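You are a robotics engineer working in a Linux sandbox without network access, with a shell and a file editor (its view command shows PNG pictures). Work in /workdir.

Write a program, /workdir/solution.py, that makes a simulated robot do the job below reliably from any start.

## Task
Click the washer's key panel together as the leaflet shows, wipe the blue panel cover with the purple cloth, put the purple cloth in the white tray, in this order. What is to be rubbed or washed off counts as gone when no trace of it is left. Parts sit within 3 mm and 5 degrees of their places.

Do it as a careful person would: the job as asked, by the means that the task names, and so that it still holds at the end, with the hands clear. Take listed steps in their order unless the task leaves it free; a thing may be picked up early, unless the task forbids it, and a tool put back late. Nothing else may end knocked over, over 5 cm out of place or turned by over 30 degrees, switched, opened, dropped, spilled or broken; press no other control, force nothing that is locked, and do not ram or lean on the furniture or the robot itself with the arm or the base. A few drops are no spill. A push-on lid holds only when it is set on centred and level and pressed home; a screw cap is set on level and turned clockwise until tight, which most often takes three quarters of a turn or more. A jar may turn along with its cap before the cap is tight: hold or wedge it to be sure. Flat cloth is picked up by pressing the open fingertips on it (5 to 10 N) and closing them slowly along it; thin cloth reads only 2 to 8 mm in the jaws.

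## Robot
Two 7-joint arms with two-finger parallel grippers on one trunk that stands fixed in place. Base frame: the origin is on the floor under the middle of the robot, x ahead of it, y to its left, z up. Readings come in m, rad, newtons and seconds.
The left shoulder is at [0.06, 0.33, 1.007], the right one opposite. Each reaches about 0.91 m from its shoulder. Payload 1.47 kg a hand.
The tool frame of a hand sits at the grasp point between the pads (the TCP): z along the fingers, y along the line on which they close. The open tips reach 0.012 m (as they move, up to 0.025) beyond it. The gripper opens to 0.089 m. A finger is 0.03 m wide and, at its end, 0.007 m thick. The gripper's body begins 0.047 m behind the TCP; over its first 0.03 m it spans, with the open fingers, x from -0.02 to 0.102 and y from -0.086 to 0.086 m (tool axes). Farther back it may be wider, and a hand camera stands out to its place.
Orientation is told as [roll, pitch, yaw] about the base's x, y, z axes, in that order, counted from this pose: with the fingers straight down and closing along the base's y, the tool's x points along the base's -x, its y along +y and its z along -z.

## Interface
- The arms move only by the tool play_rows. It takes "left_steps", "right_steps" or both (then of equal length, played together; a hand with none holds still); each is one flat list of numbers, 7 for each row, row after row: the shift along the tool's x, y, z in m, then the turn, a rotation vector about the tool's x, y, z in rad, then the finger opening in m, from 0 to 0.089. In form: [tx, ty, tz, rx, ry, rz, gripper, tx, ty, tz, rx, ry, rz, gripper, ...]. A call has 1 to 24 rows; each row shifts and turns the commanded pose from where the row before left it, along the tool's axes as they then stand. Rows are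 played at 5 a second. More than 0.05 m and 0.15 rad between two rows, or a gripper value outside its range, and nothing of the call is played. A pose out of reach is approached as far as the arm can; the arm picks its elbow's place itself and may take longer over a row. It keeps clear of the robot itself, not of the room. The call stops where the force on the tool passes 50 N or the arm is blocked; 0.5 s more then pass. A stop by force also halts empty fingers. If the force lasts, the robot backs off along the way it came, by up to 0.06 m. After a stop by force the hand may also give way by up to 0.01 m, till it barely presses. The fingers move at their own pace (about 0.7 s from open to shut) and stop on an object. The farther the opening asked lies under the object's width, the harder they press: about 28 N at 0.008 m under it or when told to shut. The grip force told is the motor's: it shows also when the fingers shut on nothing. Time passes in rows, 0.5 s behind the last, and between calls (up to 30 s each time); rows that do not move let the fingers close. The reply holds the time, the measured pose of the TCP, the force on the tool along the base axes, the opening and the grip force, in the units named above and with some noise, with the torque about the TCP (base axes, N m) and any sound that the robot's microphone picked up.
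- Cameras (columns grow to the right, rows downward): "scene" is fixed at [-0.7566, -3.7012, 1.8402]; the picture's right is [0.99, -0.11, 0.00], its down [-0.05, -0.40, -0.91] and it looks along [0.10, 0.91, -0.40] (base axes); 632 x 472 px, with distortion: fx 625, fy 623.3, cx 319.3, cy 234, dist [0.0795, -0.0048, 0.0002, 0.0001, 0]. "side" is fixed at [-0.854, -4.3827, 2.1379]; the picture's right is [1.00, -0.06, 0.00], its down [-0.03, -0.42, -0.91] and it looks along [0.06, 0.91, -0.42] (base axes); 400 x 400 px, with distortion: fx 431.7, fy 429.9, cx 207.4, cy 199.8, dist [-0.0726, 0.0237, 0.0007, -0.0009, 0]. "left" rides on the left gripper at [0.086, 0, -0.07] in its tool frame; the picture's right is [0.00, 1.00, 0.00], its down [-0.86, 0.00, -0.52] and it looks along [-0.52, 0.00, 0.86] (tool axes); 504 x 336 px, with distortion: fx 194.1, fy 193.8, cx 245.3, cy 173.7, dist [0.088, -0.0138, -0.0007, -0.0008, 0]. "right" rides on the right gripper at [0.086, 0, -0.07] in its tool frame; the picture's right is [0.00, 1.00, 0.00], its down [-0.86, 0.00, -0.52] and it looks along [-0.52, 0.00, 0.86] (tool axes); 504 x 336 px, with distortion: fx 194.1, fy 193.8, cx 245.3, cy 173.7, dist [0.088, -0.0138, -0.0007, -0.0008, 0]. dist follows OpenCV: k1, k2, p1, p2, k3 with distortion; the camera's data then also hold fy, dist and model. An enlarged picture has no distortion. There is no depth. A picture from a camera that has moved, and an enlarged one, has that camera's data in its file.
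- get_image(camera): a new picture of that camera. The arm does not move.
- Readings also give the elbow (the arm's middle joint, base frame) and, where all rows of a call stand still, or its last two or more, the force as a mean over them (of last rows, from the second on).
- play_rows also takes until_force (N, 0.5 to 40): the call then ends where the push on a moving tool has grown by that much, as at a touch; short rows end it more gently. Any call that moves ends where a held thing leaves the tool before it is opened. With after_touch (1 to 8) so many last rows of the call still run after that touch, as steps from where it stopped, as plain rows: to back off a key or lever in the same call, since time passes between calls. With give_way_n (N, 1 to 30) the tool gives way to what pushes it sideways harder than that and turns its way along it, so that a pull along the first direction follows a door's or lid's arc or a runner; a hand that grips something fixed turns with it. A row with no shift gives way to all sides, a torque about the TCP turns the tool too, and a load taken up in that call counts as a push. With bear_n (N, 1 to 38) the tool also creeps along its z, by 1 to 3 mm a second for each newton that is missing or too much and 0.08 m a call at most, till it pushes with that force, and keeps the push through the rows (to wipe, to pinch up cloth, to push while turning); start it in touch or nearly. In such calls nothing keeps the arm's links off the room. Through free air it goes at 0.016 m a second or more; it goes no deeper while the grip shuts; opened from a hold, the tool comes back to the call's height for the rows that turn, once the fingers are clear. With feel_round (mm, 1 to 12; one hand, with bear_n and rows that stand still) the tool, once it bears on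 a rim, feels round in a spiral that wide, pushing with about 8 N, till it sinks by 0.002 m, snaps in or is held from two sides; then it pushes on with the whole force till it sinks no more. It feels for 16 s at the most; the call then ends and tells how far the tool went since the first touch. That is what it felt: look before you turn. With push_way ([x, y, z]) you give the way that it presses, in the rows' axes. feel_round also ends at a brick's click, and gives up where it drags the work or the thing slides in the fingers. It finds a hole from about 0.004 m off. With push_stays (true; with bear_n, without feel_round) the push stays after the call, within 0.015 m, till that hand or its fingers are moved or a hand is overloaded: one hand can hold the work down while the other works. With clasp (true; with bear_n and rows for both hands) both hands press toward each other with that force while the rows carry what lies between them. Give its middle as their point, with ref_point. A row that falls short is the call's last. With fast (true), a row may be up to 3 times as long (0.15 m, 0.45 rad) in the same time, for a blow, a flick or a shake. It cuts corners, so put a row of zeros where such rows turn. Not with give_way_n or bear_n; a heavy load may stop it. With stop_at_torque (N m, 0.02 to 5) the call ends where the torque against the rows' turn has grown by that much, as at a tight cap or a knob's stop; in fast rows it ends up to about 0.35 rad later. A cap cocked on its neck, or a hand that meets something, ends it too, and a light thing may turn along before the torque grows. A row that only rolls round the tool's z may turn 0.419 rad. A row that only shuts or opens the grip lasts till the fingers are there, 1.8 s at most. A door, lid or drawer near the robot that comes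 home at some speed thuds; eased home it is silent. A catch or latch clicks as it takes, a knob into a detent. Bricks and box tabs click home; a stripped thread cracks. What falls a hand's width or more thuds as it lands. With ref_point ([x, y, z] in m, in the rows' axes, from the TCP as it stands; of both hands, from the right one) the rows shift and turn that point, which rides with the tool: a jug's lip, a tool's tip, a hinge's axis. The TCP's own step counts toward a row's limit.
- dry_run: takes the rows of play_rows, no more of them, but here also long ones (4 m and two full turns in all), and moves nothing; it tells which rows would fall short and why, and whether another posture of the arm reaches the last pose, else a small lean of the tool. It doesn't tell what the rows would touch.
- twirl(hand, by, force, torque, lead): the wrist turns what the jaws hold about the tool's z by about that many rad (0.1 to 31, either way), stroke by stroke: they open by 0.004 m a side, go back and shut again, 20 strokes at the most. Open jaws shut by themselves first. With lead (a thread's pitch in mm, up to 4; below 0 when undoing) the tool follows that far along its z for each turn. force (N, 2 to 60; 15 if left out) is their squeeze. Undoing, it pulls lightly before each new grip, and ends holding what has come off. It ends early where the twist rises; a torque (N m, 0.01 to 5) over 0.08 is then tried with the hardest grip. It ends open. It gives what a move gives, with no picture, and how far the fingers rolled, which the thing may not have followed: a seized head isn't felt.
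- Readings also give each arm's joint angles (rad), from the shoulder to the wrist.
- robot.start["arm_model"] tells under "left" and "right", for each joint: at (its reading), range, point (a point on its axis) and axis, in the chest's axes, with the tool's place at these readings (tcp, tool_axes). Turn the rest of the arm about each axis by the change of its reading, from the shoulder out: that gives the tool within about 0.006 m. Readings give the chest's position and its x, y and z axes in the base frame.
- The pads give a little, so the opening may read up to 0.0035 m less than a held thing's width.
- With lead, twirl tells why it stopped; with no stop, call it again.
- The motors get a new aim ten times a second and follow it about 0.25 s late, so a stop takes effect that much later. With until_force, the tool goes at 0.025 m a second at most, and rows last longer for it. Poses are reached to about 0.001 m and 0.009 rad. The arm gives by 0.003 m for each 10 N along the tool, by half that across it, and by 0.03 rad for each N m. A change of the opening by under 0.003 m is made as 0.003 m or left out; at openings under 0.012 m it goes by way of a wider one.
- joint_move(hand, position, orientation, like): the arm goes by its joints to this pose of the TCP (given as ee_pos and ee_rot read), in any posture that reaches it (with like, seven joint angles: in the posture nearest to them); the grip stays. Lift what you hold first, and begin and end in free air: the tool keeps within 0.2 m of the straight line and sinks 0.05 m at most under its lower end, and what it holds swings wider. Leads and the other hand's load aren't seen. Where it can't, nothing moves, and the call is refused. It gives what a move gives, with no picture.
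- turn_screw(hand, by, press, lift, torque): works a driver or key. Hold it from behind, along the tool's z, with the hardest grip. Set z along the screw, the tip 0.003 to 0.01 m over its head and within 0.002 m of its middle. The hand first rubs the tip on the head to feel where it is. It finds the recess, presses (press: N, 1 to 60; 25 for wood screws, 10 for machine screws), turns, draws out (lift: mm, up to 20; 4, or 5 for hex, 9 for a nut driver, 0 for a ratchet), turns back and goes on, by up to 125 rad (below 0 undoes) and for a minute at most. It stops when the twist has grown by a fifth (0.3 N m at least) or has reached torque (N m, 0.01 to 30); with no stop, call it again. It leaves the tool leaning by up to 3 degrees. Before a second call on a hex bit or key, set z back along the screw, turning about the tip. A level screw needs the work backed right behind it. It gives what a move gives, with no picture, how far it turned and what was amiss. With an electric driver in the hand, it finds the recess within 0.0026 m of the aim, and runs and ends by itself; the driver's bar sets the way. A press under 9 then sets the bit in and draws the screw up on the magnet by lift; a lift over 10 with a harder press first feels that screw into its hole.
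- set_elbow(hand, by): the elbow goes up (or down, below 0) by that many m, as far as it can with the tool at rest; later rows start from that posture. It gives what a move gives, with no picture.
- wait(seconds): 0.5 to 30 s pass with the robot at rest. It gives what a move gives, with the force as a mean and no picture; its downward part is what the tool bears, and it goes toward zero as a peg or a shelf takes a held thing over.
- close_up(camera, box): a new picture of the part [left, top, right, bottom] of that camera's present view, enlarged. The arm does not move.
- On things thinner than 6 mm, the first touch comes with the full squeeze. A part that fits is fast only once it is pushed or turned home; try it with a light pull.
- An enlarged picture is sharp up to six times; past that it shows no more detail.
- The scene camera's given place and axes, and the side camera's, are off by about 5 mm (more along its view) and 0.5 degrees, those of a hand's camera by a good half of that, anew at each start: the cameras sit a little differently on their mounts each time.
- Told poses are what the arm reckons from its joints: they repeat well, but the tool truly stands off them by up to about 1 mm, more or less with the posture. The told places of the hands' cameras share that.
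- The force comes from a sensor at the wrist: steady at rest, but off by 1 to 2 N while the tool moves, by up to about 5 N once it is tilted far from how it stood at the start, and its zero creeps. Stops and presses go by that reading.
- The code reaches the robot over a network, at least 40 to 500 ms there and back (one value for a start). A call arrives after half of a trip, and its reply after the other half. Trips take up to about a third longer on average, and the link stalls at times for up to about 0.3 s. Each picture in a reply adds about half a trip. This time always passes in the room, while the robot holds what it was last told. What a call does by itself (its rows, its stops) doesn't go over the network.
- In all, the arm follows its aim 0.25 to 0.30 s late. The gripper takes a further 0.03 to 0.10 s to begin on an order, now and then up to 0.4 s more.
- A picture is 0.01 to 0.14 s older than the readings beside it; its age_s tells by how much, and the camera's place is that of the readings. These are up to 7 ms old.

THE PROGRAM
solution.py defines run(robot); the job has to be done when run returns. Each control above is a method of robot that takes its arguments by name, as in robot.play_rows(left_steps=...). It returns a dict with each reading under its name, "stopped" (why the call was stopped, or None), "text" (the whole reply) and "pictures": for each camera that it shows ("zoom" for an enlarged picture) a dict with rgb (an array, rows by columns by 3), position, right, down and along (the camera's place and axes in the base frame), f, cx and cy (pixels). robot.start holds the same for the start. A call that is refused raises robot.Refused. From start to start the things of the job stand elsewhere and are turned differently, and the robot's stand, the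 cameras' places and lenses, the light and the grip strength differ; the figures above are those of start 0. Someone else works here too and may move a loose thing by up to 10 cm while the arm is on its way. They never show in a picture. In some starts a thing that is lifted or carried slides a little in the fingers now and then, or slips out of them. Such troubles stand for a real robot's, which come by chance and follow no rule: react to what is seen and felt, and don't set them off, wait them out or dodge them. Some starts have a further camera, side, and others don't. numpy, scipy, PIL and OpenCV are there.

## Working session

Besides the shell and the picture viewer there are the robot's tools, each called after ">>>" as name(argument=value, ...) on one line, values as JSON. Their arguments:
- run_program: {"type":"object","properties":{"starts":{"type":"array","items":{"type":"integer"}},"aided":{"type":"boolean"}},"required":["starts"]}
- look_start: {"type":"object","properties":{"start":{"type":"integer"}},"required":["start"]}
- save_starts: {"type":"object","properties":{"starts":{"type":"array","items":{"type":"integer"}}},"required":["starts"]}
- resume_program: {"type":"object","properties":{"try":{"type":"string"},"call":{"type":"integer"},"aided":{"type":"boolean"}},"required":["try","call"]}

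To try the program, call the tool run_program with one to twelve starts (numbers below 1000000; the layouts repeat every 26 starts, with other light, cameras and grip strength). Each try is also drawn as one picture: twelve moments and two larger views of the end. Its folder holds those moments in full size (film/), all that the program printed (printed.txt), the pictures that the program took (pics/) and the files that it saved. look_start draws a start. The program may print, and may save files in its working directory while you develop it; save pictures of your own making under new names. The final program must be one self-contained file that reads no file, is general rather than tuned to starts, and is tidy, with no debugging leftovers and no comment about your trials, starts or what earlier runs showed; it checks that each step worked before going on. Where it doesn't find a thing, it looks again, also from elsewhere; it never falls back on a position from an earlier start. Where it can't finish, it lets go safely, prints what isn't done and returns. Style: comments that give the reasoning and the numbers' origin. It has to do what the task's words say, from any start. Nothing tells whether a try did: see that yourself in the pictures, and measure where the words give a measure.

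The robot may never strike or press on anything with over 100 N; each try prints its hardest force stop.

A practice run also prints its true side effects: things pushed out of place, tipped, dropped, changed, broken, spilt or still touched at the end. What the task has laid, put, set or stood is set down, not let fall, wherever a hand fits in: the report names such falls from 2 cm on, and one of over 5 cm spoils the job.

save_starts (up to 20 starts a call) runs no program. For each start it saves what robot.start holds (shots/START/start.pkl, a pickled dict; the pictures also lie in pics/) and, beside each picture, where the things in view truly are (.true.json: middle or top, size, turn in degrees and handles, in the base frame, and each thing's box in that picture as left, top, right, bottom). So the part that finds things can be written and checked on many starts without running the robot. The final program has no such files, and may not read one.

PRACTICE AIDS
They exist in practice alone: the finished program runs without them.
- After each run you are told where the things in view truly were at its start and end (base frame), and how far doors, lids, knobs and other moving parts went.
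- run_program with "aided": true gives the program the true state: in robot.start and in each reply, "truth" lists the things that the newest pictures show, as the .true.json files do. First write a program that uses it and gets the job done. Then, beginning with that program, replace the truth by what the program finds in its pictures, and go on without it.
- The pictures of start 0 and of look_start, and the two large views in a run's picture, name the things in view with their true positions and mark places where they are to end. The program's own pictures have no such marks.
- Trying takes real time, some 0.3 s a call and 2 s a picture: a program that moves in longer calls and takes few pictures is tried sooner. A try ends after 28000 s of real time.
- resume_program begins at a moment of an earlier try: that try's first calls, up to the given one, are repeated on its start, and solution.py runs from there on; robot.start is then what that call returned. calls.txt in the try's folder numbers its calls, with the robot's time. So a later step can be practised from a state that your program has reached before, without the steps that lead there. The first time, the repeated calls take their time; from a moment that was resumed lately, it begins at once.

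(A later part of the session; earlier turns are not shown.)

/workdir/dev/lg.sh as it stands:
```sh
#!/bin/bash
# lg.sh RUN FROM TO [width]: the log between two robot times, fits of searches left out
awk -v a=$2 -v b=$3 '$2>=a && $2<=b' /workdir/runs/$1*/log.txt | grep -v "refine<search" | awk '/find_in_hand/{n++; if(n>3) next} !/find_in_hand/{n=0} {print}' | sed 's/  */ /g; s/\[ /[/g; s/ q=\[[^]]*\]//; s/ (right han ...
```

>>> run_program(starts=[76,77,78,79,80,81,82,83,84,85,86,87], aided=true)

```text
start 76: the program ran to its end; ended at 901 s after 447 calls; force stops 0; side effects: none; picture: runs/049_start76/film.png
truly, at the start (base frame, m): green circuit board middle [0.656, 0.029, 0.747], turned -90.0 degrees; black display block middle [0.742, -0.298, 0.746], turned -110.0 degrees; blue panel cover middle [0.592, 0.101, 0.747], turned -90.0 degrees; silver key cap middle [0.63, -0.264, 0.75], turned 168.0 degrees; silver key cap middle [0.537, -0.127, 0.75], turned -163.0 degrees; silver key cap middle [0.589, -0.309, 0.75], turned 158.0 degrees; silver key cap middle [0.551, -0.208, 0.75], turned -165.0 degrees; red key cap middle [0.614, -0.216, 0.75], turned -178.0 degrees; green key cap middle [0.676, -0.189, 0.75], turned 158.0 degrees; purple cloth middle [0.62, 0.382, 0.743], its own corners [[0.53, 0.426, 0.742], [0.531, 0.425, 0.745], [0.71, 0.421, 0.745], [0.709, 0.424, 0.742]], 56% lying open; panel tray top [0.86, 0.385, 0.744], turned -90.0 degrees; beige panel shell middle [0.76, 0.05, 0.764], turned -90.0 degrees
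truly, at the end (base frame, m): green circuit board middle [0.76, 0.051, 0.767], turned -90.0 degrees; black display block middle [0.761, 0.156, 0.769], turned -90.0 degrees; blue panel cover middle [0.76, 0.05, 0.772], turned -90.0 degrees; silver key cap middle [0.76, 0.011, 0.778], turned -164.0 degrees; silver key cap middle [0.76, -0.049, 0.778], turned -152.0 degrees; silver key cap middle [0.76, 0.041, 0.778], turned -171.0 degrees; silver key cap middle [0.76, -0.019, 0.778], turned -135.0 degrees; red key cap middle [0.76, -0.082, 0.778], turned -145.0 degrees; green key cap middle [0.76, -0.114, 0.778], turned 172.0 degrees; purple cloth middle [0.885, 0.38, 0.758], its own corners [[0.877, 0.36, 0.745], [0.868, 0.353, 0.747], [0.854, 0.434, 0.746], [0.87, 0.377, 0.745]], 28% lying open; panel tray top [0.86, 0.385, 0.744], turned -90.0 degrees; white tray middle [0.86, 0.385, 0.755], turned -90.0 degrees; beige panel shell middle [0.76, 0.05, 0.764], turned -90.0 degrees
[140] Done: the board on its pins
[279] Done: the display on its header
[361] Done: the cover on the shell
[432] Done: the silver cap in hole 1
[495] Done: the silver cap in hole 2
[556] Done: the silver cap in hole 3
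[616] Done: the silver cap in hole 4
[679] Done: the red cap in hole 5
[738] Done: the green cap in hole 6
[740] Done: the check of the caps
[870] Done: the cover wiped
[900] Done: the cloth in the tray

start 77: the program ran to its end; ended at 848 s after 472 calls; force stops 0; side effects: none; picture: runs/049_start77/film.png
truly, at the start (base frame, m): green circuit board middle [0.646, 0.048, 0.747], turned -90.0 degrees; black display block middle [0.761, -0.28, 0.746], turned -60.0 degrees; blue panel cover middle [0.555, 0.109, 0.747], turned -92.0 degrees; silver key cap middle [0.532, -0.235, 0.75], turned 170.0 degrees; silver key cap middle [0.698, -0.202, 0.75], turned -169.0 degrees; silver key cap middle [0.714, -0.372, 0.75], turned -175.0 degrees; silver key cap middle [0.619, -0.283, 0.75], turned 179.0 degrees; red key cap middle [0.614, -0.234, 0.75], turned -153.0 degrees; green key cap middle [0.667, -0.264, 0.75], turned -146.0 degrees; purple cloth middle [0.62, 0.382, 0.743], its own corners [[0.53, 0.426, 0.742], [0.531, 0.425, 0.745], [0.71, 0.421, 0.745], [0.709, 0.424, 0.742]], 56% lying open; panel tray top [0.86, 0.385, 0.744], turned -90.0 degrees; teal t-shirt middle [0.771, -0.689, 0.742], its own corners (two of the hem, then the upper outer ends) [[0.565, -0.887, 0.742], [0.518, -0.557, 0.742], [0.85, -0.424, 0.743], [0.92, -0.923, 0.743]], the middle of its top edge [0.972, -0.661, 0.742], 100% lying open
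truly, at the end (base frame, m): green circuit board middle [0.76, 0.049, 0.767], turned -90.0 degrees; black display block middle [0.76, 0.154, 0.769], turned -90.0 degrees; blue panel cover middle [0.76, 0.049, 0.772], turned -90.0 degrees; silver key cap middle [0.76, -0.051, 0.778], turned -158.0 degrees; silver key cap middle [0.76, 0.009, 0.778], turned -153.0 degrees; silver key cap middle [0.76, 0.039, 0.778], turned 169.0 degrees; silver key cap middle [0.76, -0.021, 0.778], turned -151.0 degrees; red key cap middle [0.759, -0.084, 0.778], turned -123.0 degrees; green key cap middle [0.759, -0.116, 0.778], turned -116.0 degrees; purple cloth middle [0.877, 0.379, 0.759], its own corners [[0.855, 0.384, 0.746], [0.858, 0.339, 0.746], [0.851, 0.41, 0.745], [0.856, 0.391, 0.745]], 29% lying open; panel tray top [0.86, 0.385, 0.744], turned -90.0 degrees; white tray middle [0.86, 0.385, 0.755], turned -90.0 degrees; beige panel shell middle [0.76, 0.049, 0.764], turned -90.0 degrees
[141] Done: the board on its pins
[185]   the black display slipped out of the fingers
[302] Done: the display on its header
[370] Done: the cover on the shell
[433] Done: the silver cap in hole 1
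[484] Done: the silver cap in hole 2
[538] Done: the silver cap in hole 3
[590] Done: the silver cap in hole 4
[640] Done: the red cap in hole 5
[690] Done: the green cap in hole 6
[692] Done: the check of the caps
[822] Done: the cover wiped
[848] Done: the cloth in the tray

start 78: the program ran to its end; ended at 785 s after 481 calls; force stops 0; side effects: none; picture: runs/049_start78/film.png
truly, at the start (base frame, m): green circuit board middle [0.65, 0.036, 0.747], turned -90.0 degrees; black display block middle [0.75, -0.283, 0.746], turned -55.0 degrees; blue panel cover middle [0.563, 0.092, 0.747], turned -85.0 degrees; silver key cap middle [0.556, -0.198, 0.75], turned -162.0 degrees; silver key cap middle [0.704, -0.192, 0.75], turned -167.0 degrees; silver key cap middle [0.62, -0.25, 0.75], turned -166.0 degrees; silver key cap middle [0.575, -0.249, 0.75], turned -175.0 degrees; red key cap middle [0.644, -0.185, 0.75], turned 168.0 degrees; green key cap middle [0.645, -0.314, 0.75], turned 165.0 degrees; purple cloth middle [0.62, 0.382, 0.743], its own corners [[0.53, 0.426, 0.742], [0.531, 0.425, 0.745], [0.71, 0.421, 0.745], [0.709, 0.424, 0.742]], 56% lying open; panel tray top [0.86, 0.385, 0.744], turned -90.0 degrees
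truly, at the end (base frame, m): green circuit board middle [0.76, 0.051, 0.767], turned -90.0 degrees; black display block middle [0.76, 0.156, 0.769], turned -90.0 degrees; blue panel cover middle [0.76, 0.05, 0.772], turned -90.0 degrees; purple cloth middle [0.88, 0.366, 0.761], its own corners [[0.868, 0.4, 0.746], [0.868, 0.384, 0.745], [0.86, 0.435, 0.746], [0.87, 0.399, 0.749]], 31% lying open; panel tray top [0.86, 0.385, 0.744], turned -90.0 degrees; white tray middle [0.86, 0.385, 0.755], turned -90.0 degrees; beige panel shell middle [0.76, 0.05, 0.764], turned -90.0 degrees
[106] Done: the board on its pins
[186]   the jaws did not close on the black display
[282] Done: the display on its header
[348] Done: the cover on the shell
[404] Done: the silver cap in hole 1
[452] Done: the silver cap in hole 2
[501] Done: the silver cap in hole 3
[548] Done: the silver cap in hole 4
[595] Done: the red cap in hole 5
[642] Done: the green cap in hole 6
[644] Done: the check of the caps
[760] Done: the cover wiped
[785] Done: the cloth in the tray

start 79: the program ran to its end; ended at 685 s after 471 calls; force stops 0; side effects: none; picture: runs/049_start79/film.png
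truly, at the start (base frame, m): green circuit board middle [0.668, 0.113, 0.747], turned -87.0 degrees; black display block middle [0.76, -0.252, 0.746], turned -126.0 degrees; blue panel cover middle [0.572, 0.05, 0.747], turned -86.0 degrees; silver key cap middle [0.624, -0.27, 0.75], turned 175.0 degrees; silver key cap middle [0.661, -0.128, 0.75], turned 178.0 degrees; silver key cap middle [0.546, -0.228, 0.75], turned -179.0 degrees; silver key cap middle [0.671, -0.169, 0.75], turned -159.0 degrees; red key cap middle [0.649, -0.215, 0.75], turned 168.0 degrees; green key cap middle [0.558, -0.283, 0.75], turned 152.0 degrees; purple cloth middle [0.62, 0.382, 0.743], its own corners [[0.53, 0.426, 0.742], [0.531, 0.425, 0.745], [0.71, 0.421, 0.745], [0.709, 0.424, 0.742]], 56% lying open; panel tray top [0.86, 0.385, 0.744], turned -90.0 degrees; beige panel shell middle [0.76, 0.05, 0.764], turned -90.0 degrees
truly, at the end (base frame, m): green circuit board middle [0.759, 0.051, 0.767], turned -90.0 degrees; black display block middle [0.759, 0.156, 0.769], turned -90.0 degrees; blue panel cover middle [0.76, 0.05, 0.772], turned -90.0 degrees; silver key cap middle [0.76, -0.049, 0.778], turned -169.0 degrees; silver key cap middle [0.76, -0.019, 0.778], turned -152.0 degrees; silver key cap middle [0.759, 0.011, 0.778], turned -140.0 degrees; red key cap middle [0.76, -0.082, 0.778], turned -175.0 degrees; green key cap middle [0.76, -0.114, 0.778], turned -178.0 degrees; purple cloth middle [0.884, 0.376, 0.76], its own corners [[0.871, 0.396, 0.746], [0.869, 0.396, 0.749], [0.864, 0.435, 0.747], [0.87, 0.432, 0.746]], 28% lying open; panel tray top [0.86, 0.385, 0.744], turned -90.0 degrees; white tray middle [0.86, 0.385, 0.755], turned -90.0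 degrees; beige panel shell middle [0.76, 0.05, 0.764], turned -90.0 degrees
[79]   the green circuit board slipped out of the fingers
[114] Done: the board on its pins
[226] Done: the display on its header
[284] Done: the cover on the shell
[334] Done: the silver cap in hole 1
[376] Done: the silver cap in hole 2
[428] Done: the silver cap in hole 3
[468] Done: the silver cap in hole 4
[510] Done: the red cap in hole 5
[552] Done: the green cap in hole 6
[554] Done: the check of the caps
[662] Done: the cover wiped
[685] Done: the cloth in the tray

start 80: the program ran to its end; ended at 1030 s after 471 calls; force stops 0; side effects: none; picture: runs/049_start80/film.png
truly, at the start (base frame, m): green circuit board middle [0.658, 0.001, 0.747], turned -88.0 degrees; black display block middle [0.753, -0.304, 0.746], turned -58.0 degrees; blue panel cover middle [0.569, 0.02, 0.747], turned -95.0 degrees; silver key cap middle [0.539, -0.256, 0.75], turned 156.0 degrees; silver key cap middle [0.667, -0.215, 0.75], turned 176.0 degrees; silver key cap middle [0.617, -0.344, 0.75], turned 173.0 degrees; silver key cap middle [0.632, -0.257, 0.75], turned -160.0 degrees; red key cap middle [0.714, -0.188, 0.75], turned 161.0 degrees; green key cap middle [0.684, -0.294, 0.75], turned 178.0 degrees; purple cloth middle [0.62, 0.382, 0.743], its own corners [[0.53, 0.426, 0.742], [0.531, 0.425, 0.745], [0.71, 0.421, 0.745], [0.709, 0.424, 0.742]], 56% lying open; panel tray top [0.86, 0.385, 0.744], turned -90.0 degrees
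truly, at the end (base frame, m): green circuit board middle [0.76, 0.051, 0.767], turned -90.0 degrees; black display block middle [0.761, 0.156, 0.769], turned -90.0 degrees; blue panel cover middle [0.76, 0.05, 0.772], turned -90.0 degrees; silver key cap middle [0.76, 0.011, 0.778], turned -174.0 degrees; silver key cap middle [0.76, -0.049, 0.778], turned -170.0 degrees; silver key cap middle [0.76, 0.041, 0.778], turned -155.0 degrees; silver key cap middle [0.76, -0.019, 0.778], turned -132.0 degrees; red key cap middle [0.76, -0.082, 0.778], turned -138.0 degrees; green key cap middle [0.76, -0.114, 0.778], turned -152.0 degrees; purple cloth middle [0.847, 0.354, 0.753], its own corners [[0.837, 0.403, 0.746], [0.833, 0.391, 0.745], [0.827, 0.416, 0.75], [0.83, 0.414, 0.747]], 30% lying open; panel tray top [0.861, 0.385, 0.744], turned -90.0 degrees; white tray middle [0.861, 0.385, 0.755], turned -90.0 degrees; beige panel shell middle [0.76, 0.05, 0.764], turned -90.0 degrees
[195] Done: the board on its pins
[327] Done: the display on its header
[426] Done: the cover on the shell
[494] Done: the silver cap in hole 1
[552] Done: the silver cap in hole 2
[610] Done: the silver cap in hole 3
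[666] Done: the silver cap in hole 4
[723] Done: the red cap in hole 5
[780] Done: the green cap in hole 6
[782] Done: the check of the caps
[911] Done: the cover wiped
[938]   the cloth is not all in the tray
[1029] Done: the cloth in the tray

start 81: the program ran to its end; ended at 996 s after 510 calls; force stops 0; side effects: none; picture: runs/049_start81/film.png
truly, at the start (base frame, m): green circuit board middle [0.666, 0.073, 0.747], turned -90.0 degrees; black display block middle [0.77, -0.253, 0.746], turned -94.0 degrees; blue panel cover middle [0.58, 0.052, 0.747], turned -89.0 degrees; silver key cap middle [0.605, -0.253, 0.75], turned -168.0 degrees; silver key cap middle [0.666, -0.156, 0.75], turned -158.0 degrees; silver key cap middle [0.571, -0.328, 0.75], turned -163.0 degrees; silver key cap middle [0.644, -0.271, 0.75], turned -172.0 degrees; red key cap middle [0.699, -0.245, 0.75], turned 154.0 degrees; green key cap middle [0.607, -0.207, 0.75], turned -153.0 degrees; purple cloth middle [0.62, 0.382, 0.743], its own corners [[0.53, 0.426, 0.742], [0.531, 0.425, 0.745], [0.71, 0.421, 0.745], [0.709, 0.424, 0.742]], 56% lying open; panel tray top [0.86, 0.385, 0.744], turned -90.0 degrees
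truly, at the end (base frame, m): green circuit board middle [0.76, 0.05, 0.767], turned -90.0 degrees; black display block middle [0.76, 0.155, 0.769], turned -90.0 degrees; blue panel cover middle [0.76, 0.05, 0.772], turned -90.0 degrees; purple cloth middle [0.877, 0.37, 0.76], its own corners [[0.873, 0.367, 0.746], [0.853, 0.344, 0.745], [0.85, 0.425, 0.746], [0.858, 0.397, 0.745]], 32% lying open; panel tray top [0.86, 0.385, 0.744], turned -90.0 degrees; white tray middle [0.86, 0.385, 0.755], turned -90.0 degrees; beige panel shell middle [0.76, 0.05, 0.764], turned -90.0 degrees
[125] Done: the board on its pins
[271] Done: the display on its header
[350] Done: the cover on the shell
[399]   the cap slipped out of the fingers
[424] Done: the silver cap in hole 1
[478] Done: the silver cap in hole 2
[505]   the cap slipped out of the fingers
[564] Done: the silver cap in hole 3
[580]   the silver cap has to be set upright in the open first
[627]   the silver cap has to be set upright in the open first
[712] Done: the silver cap in hole 4
[769] Done: the red cap in hole 5
[826] Done: the green cap in hole 6
[828] Done: the check of the caps
[966] Done: the cover wiped
[996] Done: the cloth in the tray

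start 82: the program ran to its end; ended at 704 s after 470 calls; force stops 0; side effects: none; picture: runs/049_start82/film.png
truly, at the start (base frame, m): green circuit board middle [0.669, 0.061, 0.747], turned -91.0 degrees; black display block middle [0.744, -0.309, 0.746], turned -118.0 degrees; blue panel cover middle [0.592, 0.033, 0.747], turned -90.0 degrees; silver key cap middle [0.625, -0.264, 0.75], turned -147.0 degrees; silver key cap middle [0.649, -0.147, 0.75], turned 179.0 degrees; silver key cap middle [0.723, -0.192, 0.75], turned -179.0 degrees; silver key cap middle [0.649, -0.187, 0.75], turned 178.0 degrees; red key cap middle [0.568, -0.217, 0.75], turned -162.0 degrees; green key cap middle [0.769, -0.22, 0.75], turned 171.0 degrees; purple cloth middle [0.62, 0.382, 0.743], its own corners [[0.53, 0.426, 0.742], [0.531, 0.425, 0.745], [0.71, 0.421, 0.745], [0.709, 0.424, 0.742]], 56% lying open; panel tray top [0.86, 0.385, 0.744], turned -90.0 degrees; teal t-shirt middle [0.771, -0.689, 0.742], its own corners (two of the hem, then the upper outer ends) [[0.565, -0.887, 0.742], [0.518, -0.557, 0.742], [0.85, -0.424, 0.743], [0.92, -0.923, 0.743]], the middle of its top edge [0.972, -0.661, 0.742], 100% lying open
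truly, at the end (base frame, m): green circuit board middle [0.76, 0.05, 0.767], turned -90.0 degrees; black display block middle [0.76, 0.155, 0.769], turned -90.0 degrees; blue panel cover middle [0.759, 0.05, 0.772], turned -90.0 degrees; purple cloth middle [0.882, 0.382, 0.76], its own corners [[0.876, 0.394, 0.746], [0.864, 0.403, 0.748], [0.866, 0.443, 0.759], [0.871, 0.437, 0.746]], 27% lying open; panel tray top [0.86, 0.385, 0.744], turned -90.0 degrees; white tray middle [0.86, 0.385, 0.755], turned -90.0 degrees; beige panel shell middle [0.759, 0.05, 0.764], turned -90.0 degrees
[97] Done: the board on its pins
[134]   the jaws did not close on the black display
[240] Done: the display on its header
[296] Done: the cover on the shell
[346] Done: the silver cap in hole 1
[392] Done: the silver cap in hole 2
[435] Done: the silver cap in hole 3
[478] Done: the silver cap in hole 4
[522] Done: the red cap in hole 5
[565] Done: the green cap in hole 6
[567] Done: the check of the caps
[681] Done: the cover wiped
[704] Done: the cloth in the tray

start 83: the program ran to its end; ended at 734 s after 469 calls; force stops 0; side effects: none; picture: runs/049_start83/film.png
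truly, at the start (base frame, m): green circuit board middle [0.662, 0.09, 0.747], turned -85.0 degrees; black display block middle [0.772, -0.276, 0.746], turned -67.0 degrees; blue panel cover middle [0.578, 0.108, 0.747], turned -90.0 degrees; silver key cap middle [0.557, -0.249, 0.75], turned -180.0 degrees; silver key cap middle [0.673, -0.128, 0.75], turned 146.0 degrees; silver key cap middle [0.686, -0.192, 0.75], turned -180.0 degrees; silver key cap middle [0.641, -0.258, 0.75], turned 163.0 degrees; red key cap middle [0.543, -0.146, 0.75], turned -144.0 degrees; green key cap middle [0.65, -0.347, 0.75], turned -163.0 degrees; purple cloth middle [0.62, 0.382, 0.743], its own corners [[0.53, 0.426, 0.742], [0.531, 0.425, 0.745], [0.71, 0.421, 0.745], [0.709, 0.424, 0.742]], 56% lying open; panel tray top [0.86, 0.385, 0.744], turned -90.0 degrees; beige panel shell middle [0.76, 0.05, 0.764], turned -90.0 degrees
truly, at the end (base frame, m): green circuit board middle [0.76, 0.051, 0.767], turned -90.0 degrees; black display block middle [0.76, 0.156, 0.769], turned -90.0 degrees; blue panel cover middle [0.759, 0.05, 0.772], turned -90.0 degrees; silver key cap middle [0.76, 0.011, 0.778], turned -166.0 degrees; silver key cap middle [0.76, -0.019, 0.778], turned -167.0 degrees; red key cap middle [0.76, -0.082, 0.778], turned -130.0 degrees; green key cap middle [0.76, -0.114, 0.778], turned -131.0 degrees; purple cloth middle [0.881, 0.383, 0.76], its own corners [[0.875, 0.39, 0.746], [0.859, 0.397, 0.748], [0.856, 0.442, 0.761], [0.862, 0.416, 0.745]], 27% lying open; panel tray top [0.86, 0.385, 0.744], turned -90.0 degrees; white tray middle [0.86, 0.385, 0.755], turned -90.0 degrees; beige panel shell middle [0.759, 0.05, 0.764], turned -90.0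 degrees
[114] Done: the board on its pins
[230] Done: the display on its header
[289] Done: the cover on the shell
[313]   the jaws did not close on the cap
[369] Done: the silver cap in hole 1
[414] Done: the silver cap in hole 2
[459] Done: the silver cap in hole 3
[504] Done: the silver cap in hole 4
[550] Done: the red cap in hole 5
[596] Done: the green cap in hole 6
[598] Done: the check of the caps
[710] Done: the cover wiped
[734] Done: the cloth in the tray

start 84: the program ran to its end; ended at 794 s after 469 calls; force stops 0; side effects: none; picture: runs/049_start84/film.png
truly, at the start (base frame, m): green circuit board middle [0.661, 0.023, 0.747], turned -93.0 degrees; black display block middle [0.746, -0.263, 0.746], turned -84.0 degrees; blue panel cover middle [0.581, 0.012, 0.747], turned -89.0 degrees; silver key cap middle [0.591, -0.247, 0.75], turned -163.0 degrees; silver key cap middle [0.68, -0.203, 0.75], turned 176.0 degrees; silver key cap middle [0.547, -0.309, 0.75], turned -164.0 degrees; silver key cap middle [0.678, -0.254, 0.75], turned -164.0 degrees; red key cap middle [0.595, -0.205, 0.75], turned 180.0 degrees; green key cap middle [0.668, -0.343, 0.75], turned -176.0 degrees; purple cloth middle [0.62, 0.382, 0.743], its own corners [[0.53, 0.426, 0.742], [0.531, 0.425, 0.745], [0.71, 0.421, 0.745], [0.709, 0.424, 0.742]], 56% lying open; panel tray top [0.86, 0.385, 0.744], turned -90.0 degrees; beige panel shell middle [0.76, 0.05, 0.764], turned -90.0 degrees; white tray middle [0.86, 0.385, 0.755], turned -90.0 degrees; teal t-shirt middle [0.771, -0.689, 0.742], its own corners (two of the hem, then the upper outer ends) [[0.565, -0.887, 0.742], [0.518, -0.557, 0.742], [0.85, -0.424, 0.743], [0.92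, -0.923, 0.743]], the middle of its top edge [0.972, -0.661, 0.742], 100% lying open
truly, at the end (base frame, m): green circuit board middle [0.759, 0.05, 0.767], turned -90.0 degrees; black display block middle [0.76, 0.155, 0.769], turned -90.0 degrees; blue panel cover middle [0.759, 0.05, 0.772], turned -90.0 degrees; silver key cap middle [0.759, -0.05, 0.778], turned -119.0 degrees; silver key cap middle [0.759, -0.02, 0.778], turned -175.0 degrees; silver key cap middle [0.76, 0.04, 0.779], turned -133.0 degrees; red key cap middle [0.759, -0.083, 0.778], turned -153.0 degrees; green key cap middle [0.759, -0.115, 0.778], turned -149.0 degrees; purple cloth middle [0.88, 0.37, 0.757], its own corners [[0.865, 0.402, 0.746], [0.871, 0.386, 0.745], [0.856, 0.439, 0.748], [0.854, 0.438, 0.746]], 32% lying open; panel tray top [0.86, 0.385, 0.744], turned -90.0 degrees; white tray middle [0.86, 0.385, 0.755], turned -90.0 degrees; beige panel shell middle [0.759, 0.05, 0.764], turned -90.0 degrees
[128] Done: the board on its pins
[197]   the jaws did not close on the black display
[312] Done: the display on its header
[370] Done: the cover on the shell
[419] Done: the silver cap in hole 1
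[466] Done: the silver cap in hole 2
[509] Done: the silver cap in hole 3
[556] Done: the silver cap in hole 4
[601] Done: the red cap in hole 5
[655] Done: the green cap in hole 6
[657] Done: the check of the caps
[769] Done: the cover wiped
[794] Done: the cloth in the tray

start 85: the program ran to its end; ended at 743 s after 458 calls; force stops 0; side effects: none; picture: runs/049_start85/film.png
truly, at the start (base frame, m): green circuit board middle [0.667, 0.047, 0.747], turned -93.0 degrees; black display block middle [0.74, -0.298, 0.746], turned -111.0 degrees; blue panel cover middle [0.583, 0.028, 0.747], turned -87.0 degrees; silver key cap middle [0.598, -0.243, 0.75], turned -171.0 degrees; silver key cap middle [0.66, -0.202, 0.75], turned 155.0 degrees; silver key cap middle [0.58, -0.308, 0.75], turned 158.0 degrees; silver key cap middle [0.541, -0.246, 0.75], turned 179.0 degrees; red key cap middle [0.708, -0.202, 0.75], turned -148.0 degrees; green key cap middle [0.651, -0.276, 0.75], turned -173.0 degrees; purple cloth middle [0.62, 0.382, 0.743], its own corners [[0.53, 0.426, 0.742], [0.531, 0.425, 0.745], [0.71, 0.421, 0.745], [0.709, 0.424, 0.742]], 56% lying open; panel tray top [0.86, 0.385, 0.744], turned -90.0 degrees
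truly, at the end (base frame, m): green circuit board middle [0.76, 0.051, 0.767], turned -90.0 degrees; black display block middle [0.76, 0.156, 0.769], turned -90.0 degrees; blue panel cover middle [0.76, 0.05, 0.772], turned -90.0 degrees; purple cloth middle [0.882, 0.378, 0.76], its own corners [[0.87, 0.385, 0.746], [0.859, 0.374, 0.746], [0.859, 0.436, 0.751], [0.865, 0.436, 0.745]], 28% lying open; panel tray top [0.86, 0.385, 0.744], turned -90.0 degrees; white tray middle [0.86, 0.385, 0.755], turned -90.0 degrees; beige panel shell middle [0.76, 0.05, 0.764], turned -90.0 degrees
[102] Done: the board on its pins
[219] Done: the display on its header
[281] Done: the cover on the shell
[337] Done: the silver cap in hole 1
[386] Done: the silver cap in hole 2
[404]   the jaws did not close on the cap
[456] Done: the silver cap in hole 3
[509] Done: the silver cap in hole 4
[554] Done: the red cap in hole 5
[599] Done: the green cap in hole 6
[601] Done: the check of the caps
[718] Done: the cover wiped
[743] Done: the cloth in the tray

start 86: the program ran to its end; ended at 753 s after 475 calls; force stops 0; side effects: none; picture: runs/049_start86/film.png
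truly, at the start (base frame, m): green circuit board middle [0.673, 0.119, 0.747], turned -93.0 degrees; black display block middle [0.738, -0.255, 0.746], turned -102.0 degrees; blue panel cover middle [0.573, 0.039, 0.747], turned -89.0 degrees; silver key cap middle [0.545, -0.217, 0.75], turned 146.0 degrees; silver key cap middle [0.664, -0.125, 0.75], turned -170.0 degrees; silver key cap middle [0.589, -0.354, 0.75], turned 167.0 degrees; silver key cap middle [0.614, -0.25, 0.75], turned -152.0 degrees; red key cap middle [0.679, -0.225, 0.75], turned -179.0 degrees; green key cap middle [0.657, -0.317, 0.75], turned 155.0 degrees; purple cloth middle [0.62, 0.382, 0.743], its own corners [[0.53, 0.426, 0.742], [0.531, 0.425, 0.745], [0.71, 0.421, 0.745], [0.709, 0.424, 0.742]], 56% lying open; panel tray top [0.86, 0.385, 0.744], turned -90.0 degrees; teal t-shirt middle [0.771, -0.689, 0.742], its own corners (two of the hem, then the upper outer ends) [[0.565, -0.887, 0.742], [0.518, -0.557, 0.742], [0.85, -0.424, 0.743], [0.92, -0.923, 0.743]], the middle of its top edge [0.972, -0.661, 0.742], 100% lying open
truly, at the end (base frame, m): green circuit board middle [0.759, 0.05, 0.767], turned -90.0 degrees; black display block middle [0.759, 0.155, 0.769], turned -89.0 degrees; blue panel cover middle [0.759, 0.05, 0.772], turned -90.0 degrees; purple cloth middle [0.883, 0.383, 0.757], its own corners [[0.864, 0.372, 0.745], [0.894, 0.319, 0.746], [0.865, 0.413, 0.745], [0.863, 0.38, 0.745]], 30% lying open; panel tray top [0.86, 0.385, 0.744], turned -90.0 degrees; white tray middle [0.86, 0.385, 0.755], turned -90.0 degrees; beige panel shell middle [0.759, 0.05, 0.764], turned -90.0 degrees
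[95] Done: the board on its pins
[197] Done: the display on its header
[220]   the blue cover slipped out of the fingers
[342] Done: the cover on the shell
[397] Done: the silver cap in hole 1
[442] Done: the silver cap in hole 2
[484] Done: the silver cap in hole 3
[528] Done: the silver cap in hole 4
[570] Done: the red cap in hole 5
[615] Done: the green cap in hole 6
[616] Done: the check of the caps
[730] Done: the cover wiped
[753] Done: the cloth in the tray

start 87: the program ran to its end; ended at 761 s after 455 calls; force stops 0; side effects: none; picture: runs/049_start87/film.png
truly, at the start (base frame, m): green circuit board middle [0.656, 0.07, 0.747], turned -94.0 degrees; black display block middle [0.78, -0.306, 0.746], turned -64.0 degrees; blue panel cover middle [0.576, 0.098, 0.747], turned -90.0 degrees; silver key cap middle [0.549, -0.208, 0.75], turned -153.0 degrees; silver key cap middle [0.693, -0.191, 0.75], turned -156.0 degrees; silver key cap middle [0.547, -0.275, 0.75], turned 164.0 degrees; silver key cap middle [0.61, -0.158, 0.75], turned 177.0 degrees; red key cap middle [0.606, -0.244, 0.75], turned 173.0 degrees; green key cap middle [0.625, -0.315, 0.75], turned 177.0 degrees; purple cloth middle [0.62, 0.382, 0.743], its own corners [[0.53, 0.426, 0.742], [0.531, 0.425, 0.745], [0.71, 0.421, 0.745], [0.709, 0.424, 0.742]], 56% lying open; panel tray top [0.86, 0.385, 0.744], turned -90.0 degrees; teal t-shirt middle [0.771, -0.689, 0.742], its own corners (two of the hem, then the upper outer ends) [[0.565, -0.887, 0.742], [0.518, -0.557, 0.742], [0.85, -0.424, 0.743], [0.92, -0.923, 0.743]], the middle of its top edge [0.972, -0.661, 0.742], 100% lying open
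truly, at the end (base frame, m): green circuit board middle [0.76, 0.05, 0.767], turned -90.0 degrees; black display block middle [0.76, 0.155, 0.769], turned -90.0 degrees; blue panel cover middle [0.759, 0.05, 0.772], turned -90.0 degrees; purple cloth middle [0.882, 0.38, 0.759], its own corners [[0.876, 0.386, 0.745], [0.859, 0.395, 0.748], [0.864, 0.435, 0.753], [0.866, 0.414, 0.745]], 27% lying open; panel tray top [0.86, 0.385, 0.744], turned -90.0 degrees; white tray middle [0.86, 0.385, 0.755], turned -90.0 degrees; beige panel shell middle [0.759, 0.05, 0.764], turned -90.0 degrees
[61]   the right arm cannot reach that far
[146] Done: the board on its pins
[267] Done: the display on its header
[331] Done: the cover on the shell
[385] Done: the silver cap in hole 1
[434] Done: the silver cap in hole 2
[479] Done: the silver cap in hole 3
[526] Done: the silver cap in hole 4
[573] Done: the red cap in hole 5
[620] Done: the green cap in hole 6
[622] Done: the check of the caps
[736] Done: the cover wiped
[760] Done: the cloth in the tray
```

```bash
cd /workdir; dev/lg.sh 049_start87 40 75 250 | grep -v "fit " | head -20; echo; dev/lg.sh 049_start80 911 945 230 | head -30; grep -h -E "leant|struck|thud|rubbed|bump" runs/049_*/log.txt | cut -c1-60,150-300 | head -20
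```

```text
 25 61.4 R travel<calibrate n=14 p=[559.2 229.6 855.4] a=[-0.1 21.3 -0.1] d=[0. 0. 0.] gap=88.9 F=[0.3 0.1 0.3] e=-0.13 right hand out of reach, approached as far as the arm can: row 11 (row 11: the arm would meet the other arm; short by 0.014 m and 
 25 61.4 ##### the right arm cannot reach that far
 26 64.9 R travel<survey n=14 p=[594.8 -229.6 955.9] a=[0.3 30.9 0. ] d=[1.7 0.4 0.2] gap=88.9 F=[0.1 0.4 0. ] e=-0.32
 27 64.9 PIC 8 right survey<calibrate []

 431 911.1 L travel<smudges n=7 p=[639.8 183.3 891.5] a=[-90.1 26.1 -0.1] d=[0.2 0.1 1.3] gap=6.5 F=[0.2 -0.2 -1.5] e=0.35
 433 911.1 PIC 84 left smudges<wipe [(332, 504)]
 433 911.1 fit other smudges<wipe [760.7 51.7 763.3] [-0.2 -0.1 -90. ] moved [-1.6 1.5 -4.4] [-0.2 -0.1 0.2] share 0.96 lost 0 n 255
 433 911.1 ##### Done: the cover wiped
 434 916.7 L travel<find n=15 p=[628.2 343.9 947.3] a=[0. 26. 0.1] d=[0.5 0.2 1.1] gap=6.5 F=[-0.1 -0.2 -1.4] e=0.33
 435 916.7 PIC 85 left find<find_tray []
 436 919.3 L travel<find n=5 p=[677.8 343.3 946. ] a=[0. 26.1 0.1] d=[0.1 -0.4 -0.2] gap=6.5 F=[0. -0.3 -1.3] e=0.34
 437 919.3 PIC 86 left find<find_tray []
 437 919.3 fit tray refine<find [857.4 383.4 749. ] [-8. 0.1 -0. ] moved [-0.1 -0.3 1. ] [-8. 0.1 -0.1] share 0.74 lost 0 n 345
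 437 919.3 fit tray refine<find [857.5 386.6 750.2] [-0. 0. 0.] moved [0. -1. 1.5] [-0. 0. 0.] share 0.45 lost 1 n 209
 439 927.1 L stow_cloth<insist n=26 p=[852.6 360.8 813.4] a=[-0.1 29.9 -0.2] d=[-0.4 -0.6 0.5] gap=6.5 F=[0.1 -0.3 -1.3] e=0.35
 440 931.3 L touch<stow_cloth n=20 p=[852.4 360.3 785. ] a=[-0.1 29.9 -0.2] d=[0. 0. 0.] gap=6.5 F=[-0.3 -0.3 0.1] e=0.35 stopped in row 17
 441 933.4 L jaws<release n=4 p=[852.4 360.3 785. ] a=[-0.1 29.9 -0.2] d=[0. 0. 0.] gap=44.3 F=[-0.1 -0.4 -1.1] e=0.35
 442 936.2 L rise<stow_cloth n=9 p=[852.2 360.4 865. ] a=[0. 29.9 -0.2] d=[-0.2 0.1 0. ] gap=44.3 F=[-0.1 -0.3 -1.1] e=0.35
 443 938.2 L travel<find_cloth n=5 p=[819.9 383.7 914.8] a=[-0.4 31. 0.4] d=[-0.4 0.3 0.1] gap=88.8 F=[0.1 -0.2 -1.1] e=0.35
 444 938.2 PIC 87 left find_cloth<stow_cloth []
 444 938.2 fit tray stow_cloth<insist [855.2 382.1 748.1] [-0.1 0. -0. ] moved [-2.2 -1.3 -0.9] [-0.1 0. -0. ] share 0.56 lost 1 n 213
 444 938.2 ##### the cloth is not all in the tray
 445 941.5 L travel<find n=8 p=[624.8 342.1 946.2] a=[-0. 26.1 0. ] d=[-0.6 -0. -0.1] gap=88.8 F=[-0.3 -0.5 -0.7] e=0.33
 446 941.5 PIC 88 left find<find_tray []
 447 944.1 L travel<find n=5 p=[675.9 342. 946. ] a=[-0. 26.1 0. ] d=[0.5 -0.1 -0.3] gap=88.8 F=[0. -0.4 -1. ] e=0.34
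 448 944.1 PIC 89 left find<find_tray []
 448 944.1 fit tray refine<find [857.6 384.7 740.5] [-0. -0.4 -0.2] moved [2.4 2.6 -7.6] [0.1 -0.4 -0.2] share 0.81 lost 0 n 383
 448 944.1 fit tray refine<find [857.4 384.7 740.5] [-0.1 -0.1 -0.1] moved [-0. 0. 0.7] [-0.1 -0.1 0.1] share 0.81 lost 0 n 381
```

```bash
cd /workdir && cat src/e_find.py
```

```text
# ---------------------------------------------------------------------------- finding the parts

# How far a pose may be off (mm along u, v, w; degrees about them).
LEVEL = (10, 10, 2, 0.2, 0.2, 3)
ANYHOW = (10, 10, 10, 4, 4, 4)
# Points of the table that a hand looks at from 0.32 m, one after the other, till it finds a
# thing. Each picture takes in about 0.75 m by 0.4 m; y counts outward on that hand's side.
SURVEYS = {"left": ((0.62, 0.08), (0.72, 0.26), (0.62, -0.1), (0.76, 0.05), (0.56, 0.28)),
           "right": ((0.63, 0.23), (0.66, 0.0), (0.75, 0.2), (0.6, 0.42), (0.56, -0.12))}


def survey(hand):
    for x, y in SURVEYS[hand.side]:
        hand.travel(hand.view_of(np.array([x, y * hand.outward, hand.table]), 0.32))
        shot = hand.look()[0]
        if not hand.tint.any():
            plan = Plan(shot, hand.table)
            hand.tint = shot.tint = np.median(plan.colours[plan.seen], 0)   # most of it is table
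        yield shot


def on_digits(display, shot):
    """The display's dark patch takes in its side and its shadow: a line through the orange digits
    places it better, and keeps the fit from taking one row of their strokes for the next."""
    for half_width in (17, 12):
        places = grid(np.arange(-50, 51), np.arange(-half_width, half_width + 1), 12)
        points = display.carry(places * MM)
        weight = (orange(shot.colours(points)) * shot.sees(points)).ravel()
        if weight.sum() < 100:   # the strokes cover some 450 square mm
            return None
        u, v, _ = places.reshape(-1, 3).T
        slope, offset = np.polyfit(u, v, 1, w=np.sqrt(weight))
        display = display.moved(np.average(u, weights=weight), offset).turned(UP * slope)
    return display


def sight(part, shot, base, count=2):
    """Rough poses of a part that may lie flat at some height, best first."""
    places = Plan(shot, base + part.face * MM).matches(part, count + 4)
    poses = [pose.moved(w=-part.face) for score, pose in places if score > 0.3]
    if part is DISPLAY:   # shadows are as dark, so patches with digits go first
        poses = [pose for pose in (on_digits(patch, shot) for patch in poses) if pose] or poses
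    return poses[:count]


def both_ways(pose):
    return pose, pose.turned(UP * np.pi)


def refine(part, start, shots, table):
    """Fit a part from a rough pose. A narrow thing is taken to lie level if that explains the
    edges about as well, since its roll is the least certain."""
    fit = Fit(part.shapes, start, shots, ANYHOW, (8, 5, 3, 1.5, 0.8))
    if fit.share > 0.3 and fit.pose.slant < 15 * DEG:
        face = fit.pose.at(w=part.face)
        height = face[2] - part.face * MM
        start = Pose.flat(*face[:2], table if abs(height - table) < 5 * MM else height, fit.pose.yaw)
        level = Fit(part.shapes, start, shots, LEVEL, (3, 1.5, 0.8))
        if level.count > 0.94 * fit.count:
            level.pose = level.pose.levelled()
            return level
    return fit


def search(part, shots, table, best=None):
    """The best fit of a part anywhere in the pictures: on the table, on the jig, on the shell;
    level, else leaning to either side, or shifted by one key along its row."""
    for roll, shift in ((0, 0), (22, 0), (-22, 0), (0, 31), (0, -31)):
        for height in (0, 12, 24, 36):
            for rough in sight(part, shots[0], table + height * MM):
                for start in both_ways(rough.turned([roll * DEG, 0, 0], (0, 0, part.face)).moved(shift)):
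                    fit = refine(part, start, shots, table)
                    if best is None or (fit.sure, fit.count) > (best.sure, best.count):
                        best = fit
            if best and best.sure and not best.lost:
                return best
    return best


def find(hand, part, stance, guess=None):
    """Measure a part from close by: from stance(pose), and from 50 mm nearer the robot, since
    it takes two views to tell how high it lies and how it leans.

    If it is not where it was last seen, look round the table for it, and come close again.
    """
    def leads():
        if guess:
            yield guess
        for shot in survey(hand):
            fit = search(part, [shot], hand.table)
            if fit and fit.share > 0.4:
                yield fit.pose

    for lead in leads():
        for _ in range(3):
            views = [view for view in (stance(lead), hand.view_of(lead.t, 0.2)) if hand.spare_reach(view) > 0]
            if not views:
                break
            shots = []
            for back in (0.05, 0):
                hand.travel(views[0].shifted((-back, 0, 0)))
                shots = hand.look_at(part, lead) + shots
            fit = refine(part, lead, shots, hand.table)
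            if fit.lost or fit.share < 0.72:
                fit = search(part, shots, hand.table, fit)
            if fit.share < 0.4 or fit.pose.at(w=part.size[2] / 2)[2] < hand.table:
                break
            if fit.sure and fit.pose.near(lead, 12 * MM) and abs(wrap(fit.pose.yaw - lead.yaw)) < 8 * DEG:
                return fit.pose
            lead = fit.pose
    raise Trouble(f"the {part.name} is not to be found within the {hand.side} hand's reach")


def from_above(hand, part, distance):
    return lambda pose: hand.view_of(pose.at(w=part.size[2]), distance)


def calibrate(hand):
    """Find the camera's true place on the hand (it is told up to 8 mm wrong) and the table's
    height, from five views of the cover: its outline and six holes fix its pose well."""
    cover = next((fit.pose for shot in survey(hand) for fit in [search(COVER, [shot], hand.table)]
                  if fit and fit.share > 0.5), None)
    if not cover:
        raise Trouble("the blue cover is not to be seen")
    spot = 60 if hand.side == "left" else 130   # among the holes, toward this arm
    hand.mount, sightings = Pose(), []
    for heading, tilt in ((-80, 31), (-40, 1), (0, 21), (40, 1), (80, 31)):
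        view = hand.view_of(cover.at(spot, 0, 14), 0.2, heading, tilt)
        if hand.spare_reach(view) > 0:
            hand.travel(view)
            shots = hand.look_at(COVER, cover)
            fit = Fit(COVER.shapes, cover, shots, ANYHOW, (10, 6, 3, 1.5, 0.8))
            if fit.lost or not fit.sure:
                fit = Fit(COVER.shapes, search(COVER, shots, hand.table, fit).pose, shots, ANYHOW, (1.5, 0.8))
            if fit.sure:
                sightings.append((shots[0].told, fit))
                cover = fit.pose
    if len(sightings) < 4:
        raise Trouble("the cover was not seen from enough sides")
    mount, cover, miss = camera_mount(sightings)
    if miss > 5:
        raise Trouble("the views of the cover do not agree")
    hand.mount, hand.table = mount, cover.t[2]


def find_in_hand(hand, shapes, grip, shots, reaches):
    """Correct how the held part sits. Between the pads it can only slide, or turn about the line
    on which they close; if it is not where it was, those ways are tried."""
    across = np.abs(grip.R[:, 1]).round()
    along = np.cross(across, UP)
    slack = np.r_[4 - 3 * across, 1.2 + 2 * across]
    expected, best = hand.holding(), None
    changes = [(a, b, c) for a in (0, -4, 4, -9, 9) for b in (0, -3, -7, 3) for c in (0, -4, 4)]
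    for tip, drop, slide in sorted(changes, key=norm):
        start = expected.turned(across * tip * DEG, grip.point).moved(*(drop * UP + slide * along))
        fit = Fit(shapes, start, shots, slack, reaches, grip.point)
        if best is None or fit.share > best.share:
            best = fit
        if best.sure and best.share > 0.68:
            break
    if not best.sure:
        raise Trouble(f"the {hand.part.name} is not seen in the fingers as it should be")
    hand.held = hand.pose.inverse() @ best.pose


def other_end(cap):
    return cap.turned([np.pi, 0, 0], CAP_MIDDLE)


def shows_socket(shot, cap):
    """Whether the end that should be the dome has the socket: a spot 5.5 mm across that is darker
    than what lies round it on nearly all sides. A socket scores over 0.4, a dome under 0.1."""
    steps = np.arange(-5, 5.1, 0.5)
    centres = grid(steps, steps, 0).reshape(-1, 1, 3) * MM

    def ring(diameter):   # in the cap's brightest colour, where glare matters least
        light, red, blue = np.moveaxis(shot.colours(cap.carry(centres + circle(0, 0, diameter, 20))), -1, 0)
        return light - (red + blue) / 3 + np.maximum(np.maximum(red, blue), 0)

    return np.percentile(ring(9) - ring(4), 20, axis=1).max() > 0.22


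def look_at_end(hand, cap):
    """Look at an end of a lying cap from 140 mm beyond it, with the cap in the upper half of the
    picture, where no finger hides it. Returns the cap with that end up, and the picture."""
    ways = []
    for end in (cap, other_end(cap)):
        eye = end.at(w=160) + 0.19 * UP
        for heading, tilt in product((0, 45, -45, 90, -90), (31, 16, 46, 1)):
            R = attitude(heading * DEG, tilt * DEG)
            view = Pose(R, eye - R @ CAMERA.t)
            right, down, ahead = (view @ CAMERA).place_of(end.t)
            if abs(right) < 0.9 * ahead and -0.65 * ahead < down < 0.05 * ahead:
                ways.append((end, view))
    end, view = max(ways, key=lambda way: hand.ease(way[1]))
    hand.travel(view)
    shot = hand.look_at(CAP, end)[1]
    return Fit(CAP.shapes[:1], end, [shot], (0.3, 3, 3, 8, 1, 0.05), (4, 2, 1.2, 0.6), CAP_MIDDLE).pose, shot


def measure_cap(hand, part, lead):
    """The pose of a cap that stands or lies near a lead, and the picture round it; or None.

    From above a lying cap is a square: it takes two views to tell which way it lies, and how high.
    """
    views = [CAP_GRIP.stance(Pose.flat(*lead.t, heading * DEG)) for heading in range(0, -91, -15)]
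    view = max(views + [hand.view_of(lead.at(w=10), 0.19)], key=hand.ease)
    if hand.spare_reach(view) < 0:
        return None
    shots = []
    for back in (0.06, 0):
        hand.travel(view.shifted(-back * unit(view.R[:, 0] * [1, 1, 0])))
        wide, shot = hand.look_at(part, lead)
        shots.append(shot)
    fits = []
    for height in (0, 12, -12):   # the jig's ledge is 12 mm high
        for start in sorted(sight(part, shot, lead.t[2] + height * MM), key=lambda cap: norm(cap.t - lead.t))[:1]:
            lying = [start.turned(UP * yaw * DEG).turned([0, np.pi / 2, 0], CAP_MIDDLE) for yaw in range(0, 360, 30)]
            fits += [Fit(part.shapes[:1], pose, shots, slack, (4, 2, 1.2, 0.6), CAP_MIDDLE) for pose, slack in
                     [(start, (5, 5, 2, 0.05, 0.05, 0.05))] + [(pose, (2, 5, 5, 20, 3, 0.05)) for pose in lying]]
        if any(fit.share > 0.85 for fit in fits):
            break
    fit = max(fits, key=lambda fit: fit.closeness, default=None)
    if not fit or fit.share < 0.6:
        return None
    cap = fit.pose
    if cap.slant > 45 * DEG:
        cap, shot = look_at_end(hand, cap)
    return other_end(cap) if shows_socket(shot, cap) else cap, wide


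def find_cloth(hand, guess=None):
    """A plan from above the cloth, and for each cell how far it lies inside the cloth."""
    def purple(shot):
        plan = Plan(shot, hand.table + 0.01)
        mask = ((CLOTH.colour(plan.colours) > 0.5) & plan.seen).astype(np.uint8)
        _, labels, stats, _ = cv2.connectedComponentsWithStats(cv2.morphologyEx(mask, cv2.MORPH_CLOSE, disc(5)))
        areas = stats[:, cv2.CC_STAT_AREA] * (np.arange(len(stats)) > 0)
        mask = (labels == np.argmax(areas)) & (areas.max() > 300)   # crumpled, it still covers 1000 cells
        return plan, cv2.distanceTransform(mask.astype(np.uint8), cv2.DIST_L2, 5) * plan.CELL

    def leads():
        if guess is not None:
            yield guess
        for shot in survey(hand):
            plan, depth = purple(shot)
            if depth.any():
                yield plan.points[depth > 0].mean(0)

    for lead in leads():
        hand.travel(hand.view_of(np.minimum(lead, (0.88, WORKSPACE - 0.11, 1)), 0.27))
        plan, depth = purple(hand.look()[0])
        if depth.any():
            return plan, depth
    raise Trouble("the purple cloth is not to be found")


def smudges_on(cover, shot):
    """(u, v) of the light smudges between the cover's end and its lettering; None if hidden.

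    A smudge is some 5 mm across, hardly coloured, and 0.5 to 0.8 lighter than what lies round it.
    The digits are orange, reflections are broader, and the window's rim is narrower.
    """
    places = grid(np.arange(-186, -48, 0.5), np.arange(-16, 22, 0.5), 14)
    points = cover.carry(places * MM)
    colours = shot.colours(points)
    if ((CLOTH.colour(colours) > 0.5) | ~shot.sees(points)).mean() > 0.02:
        return None
    light, red, blue = np.moveaxis(colours, -1, 0)
    grey = (light - 0.9 * np.maximum(abs(red - blue) - 0.1, 0)).astype(np.float32)
    small, broad = (cv2.morphologyEx(grey, cv2.MORPH_OPEN, disc(size)) for size in (5, 23))
    return places[small - broad > 0.2][:, :2]
```

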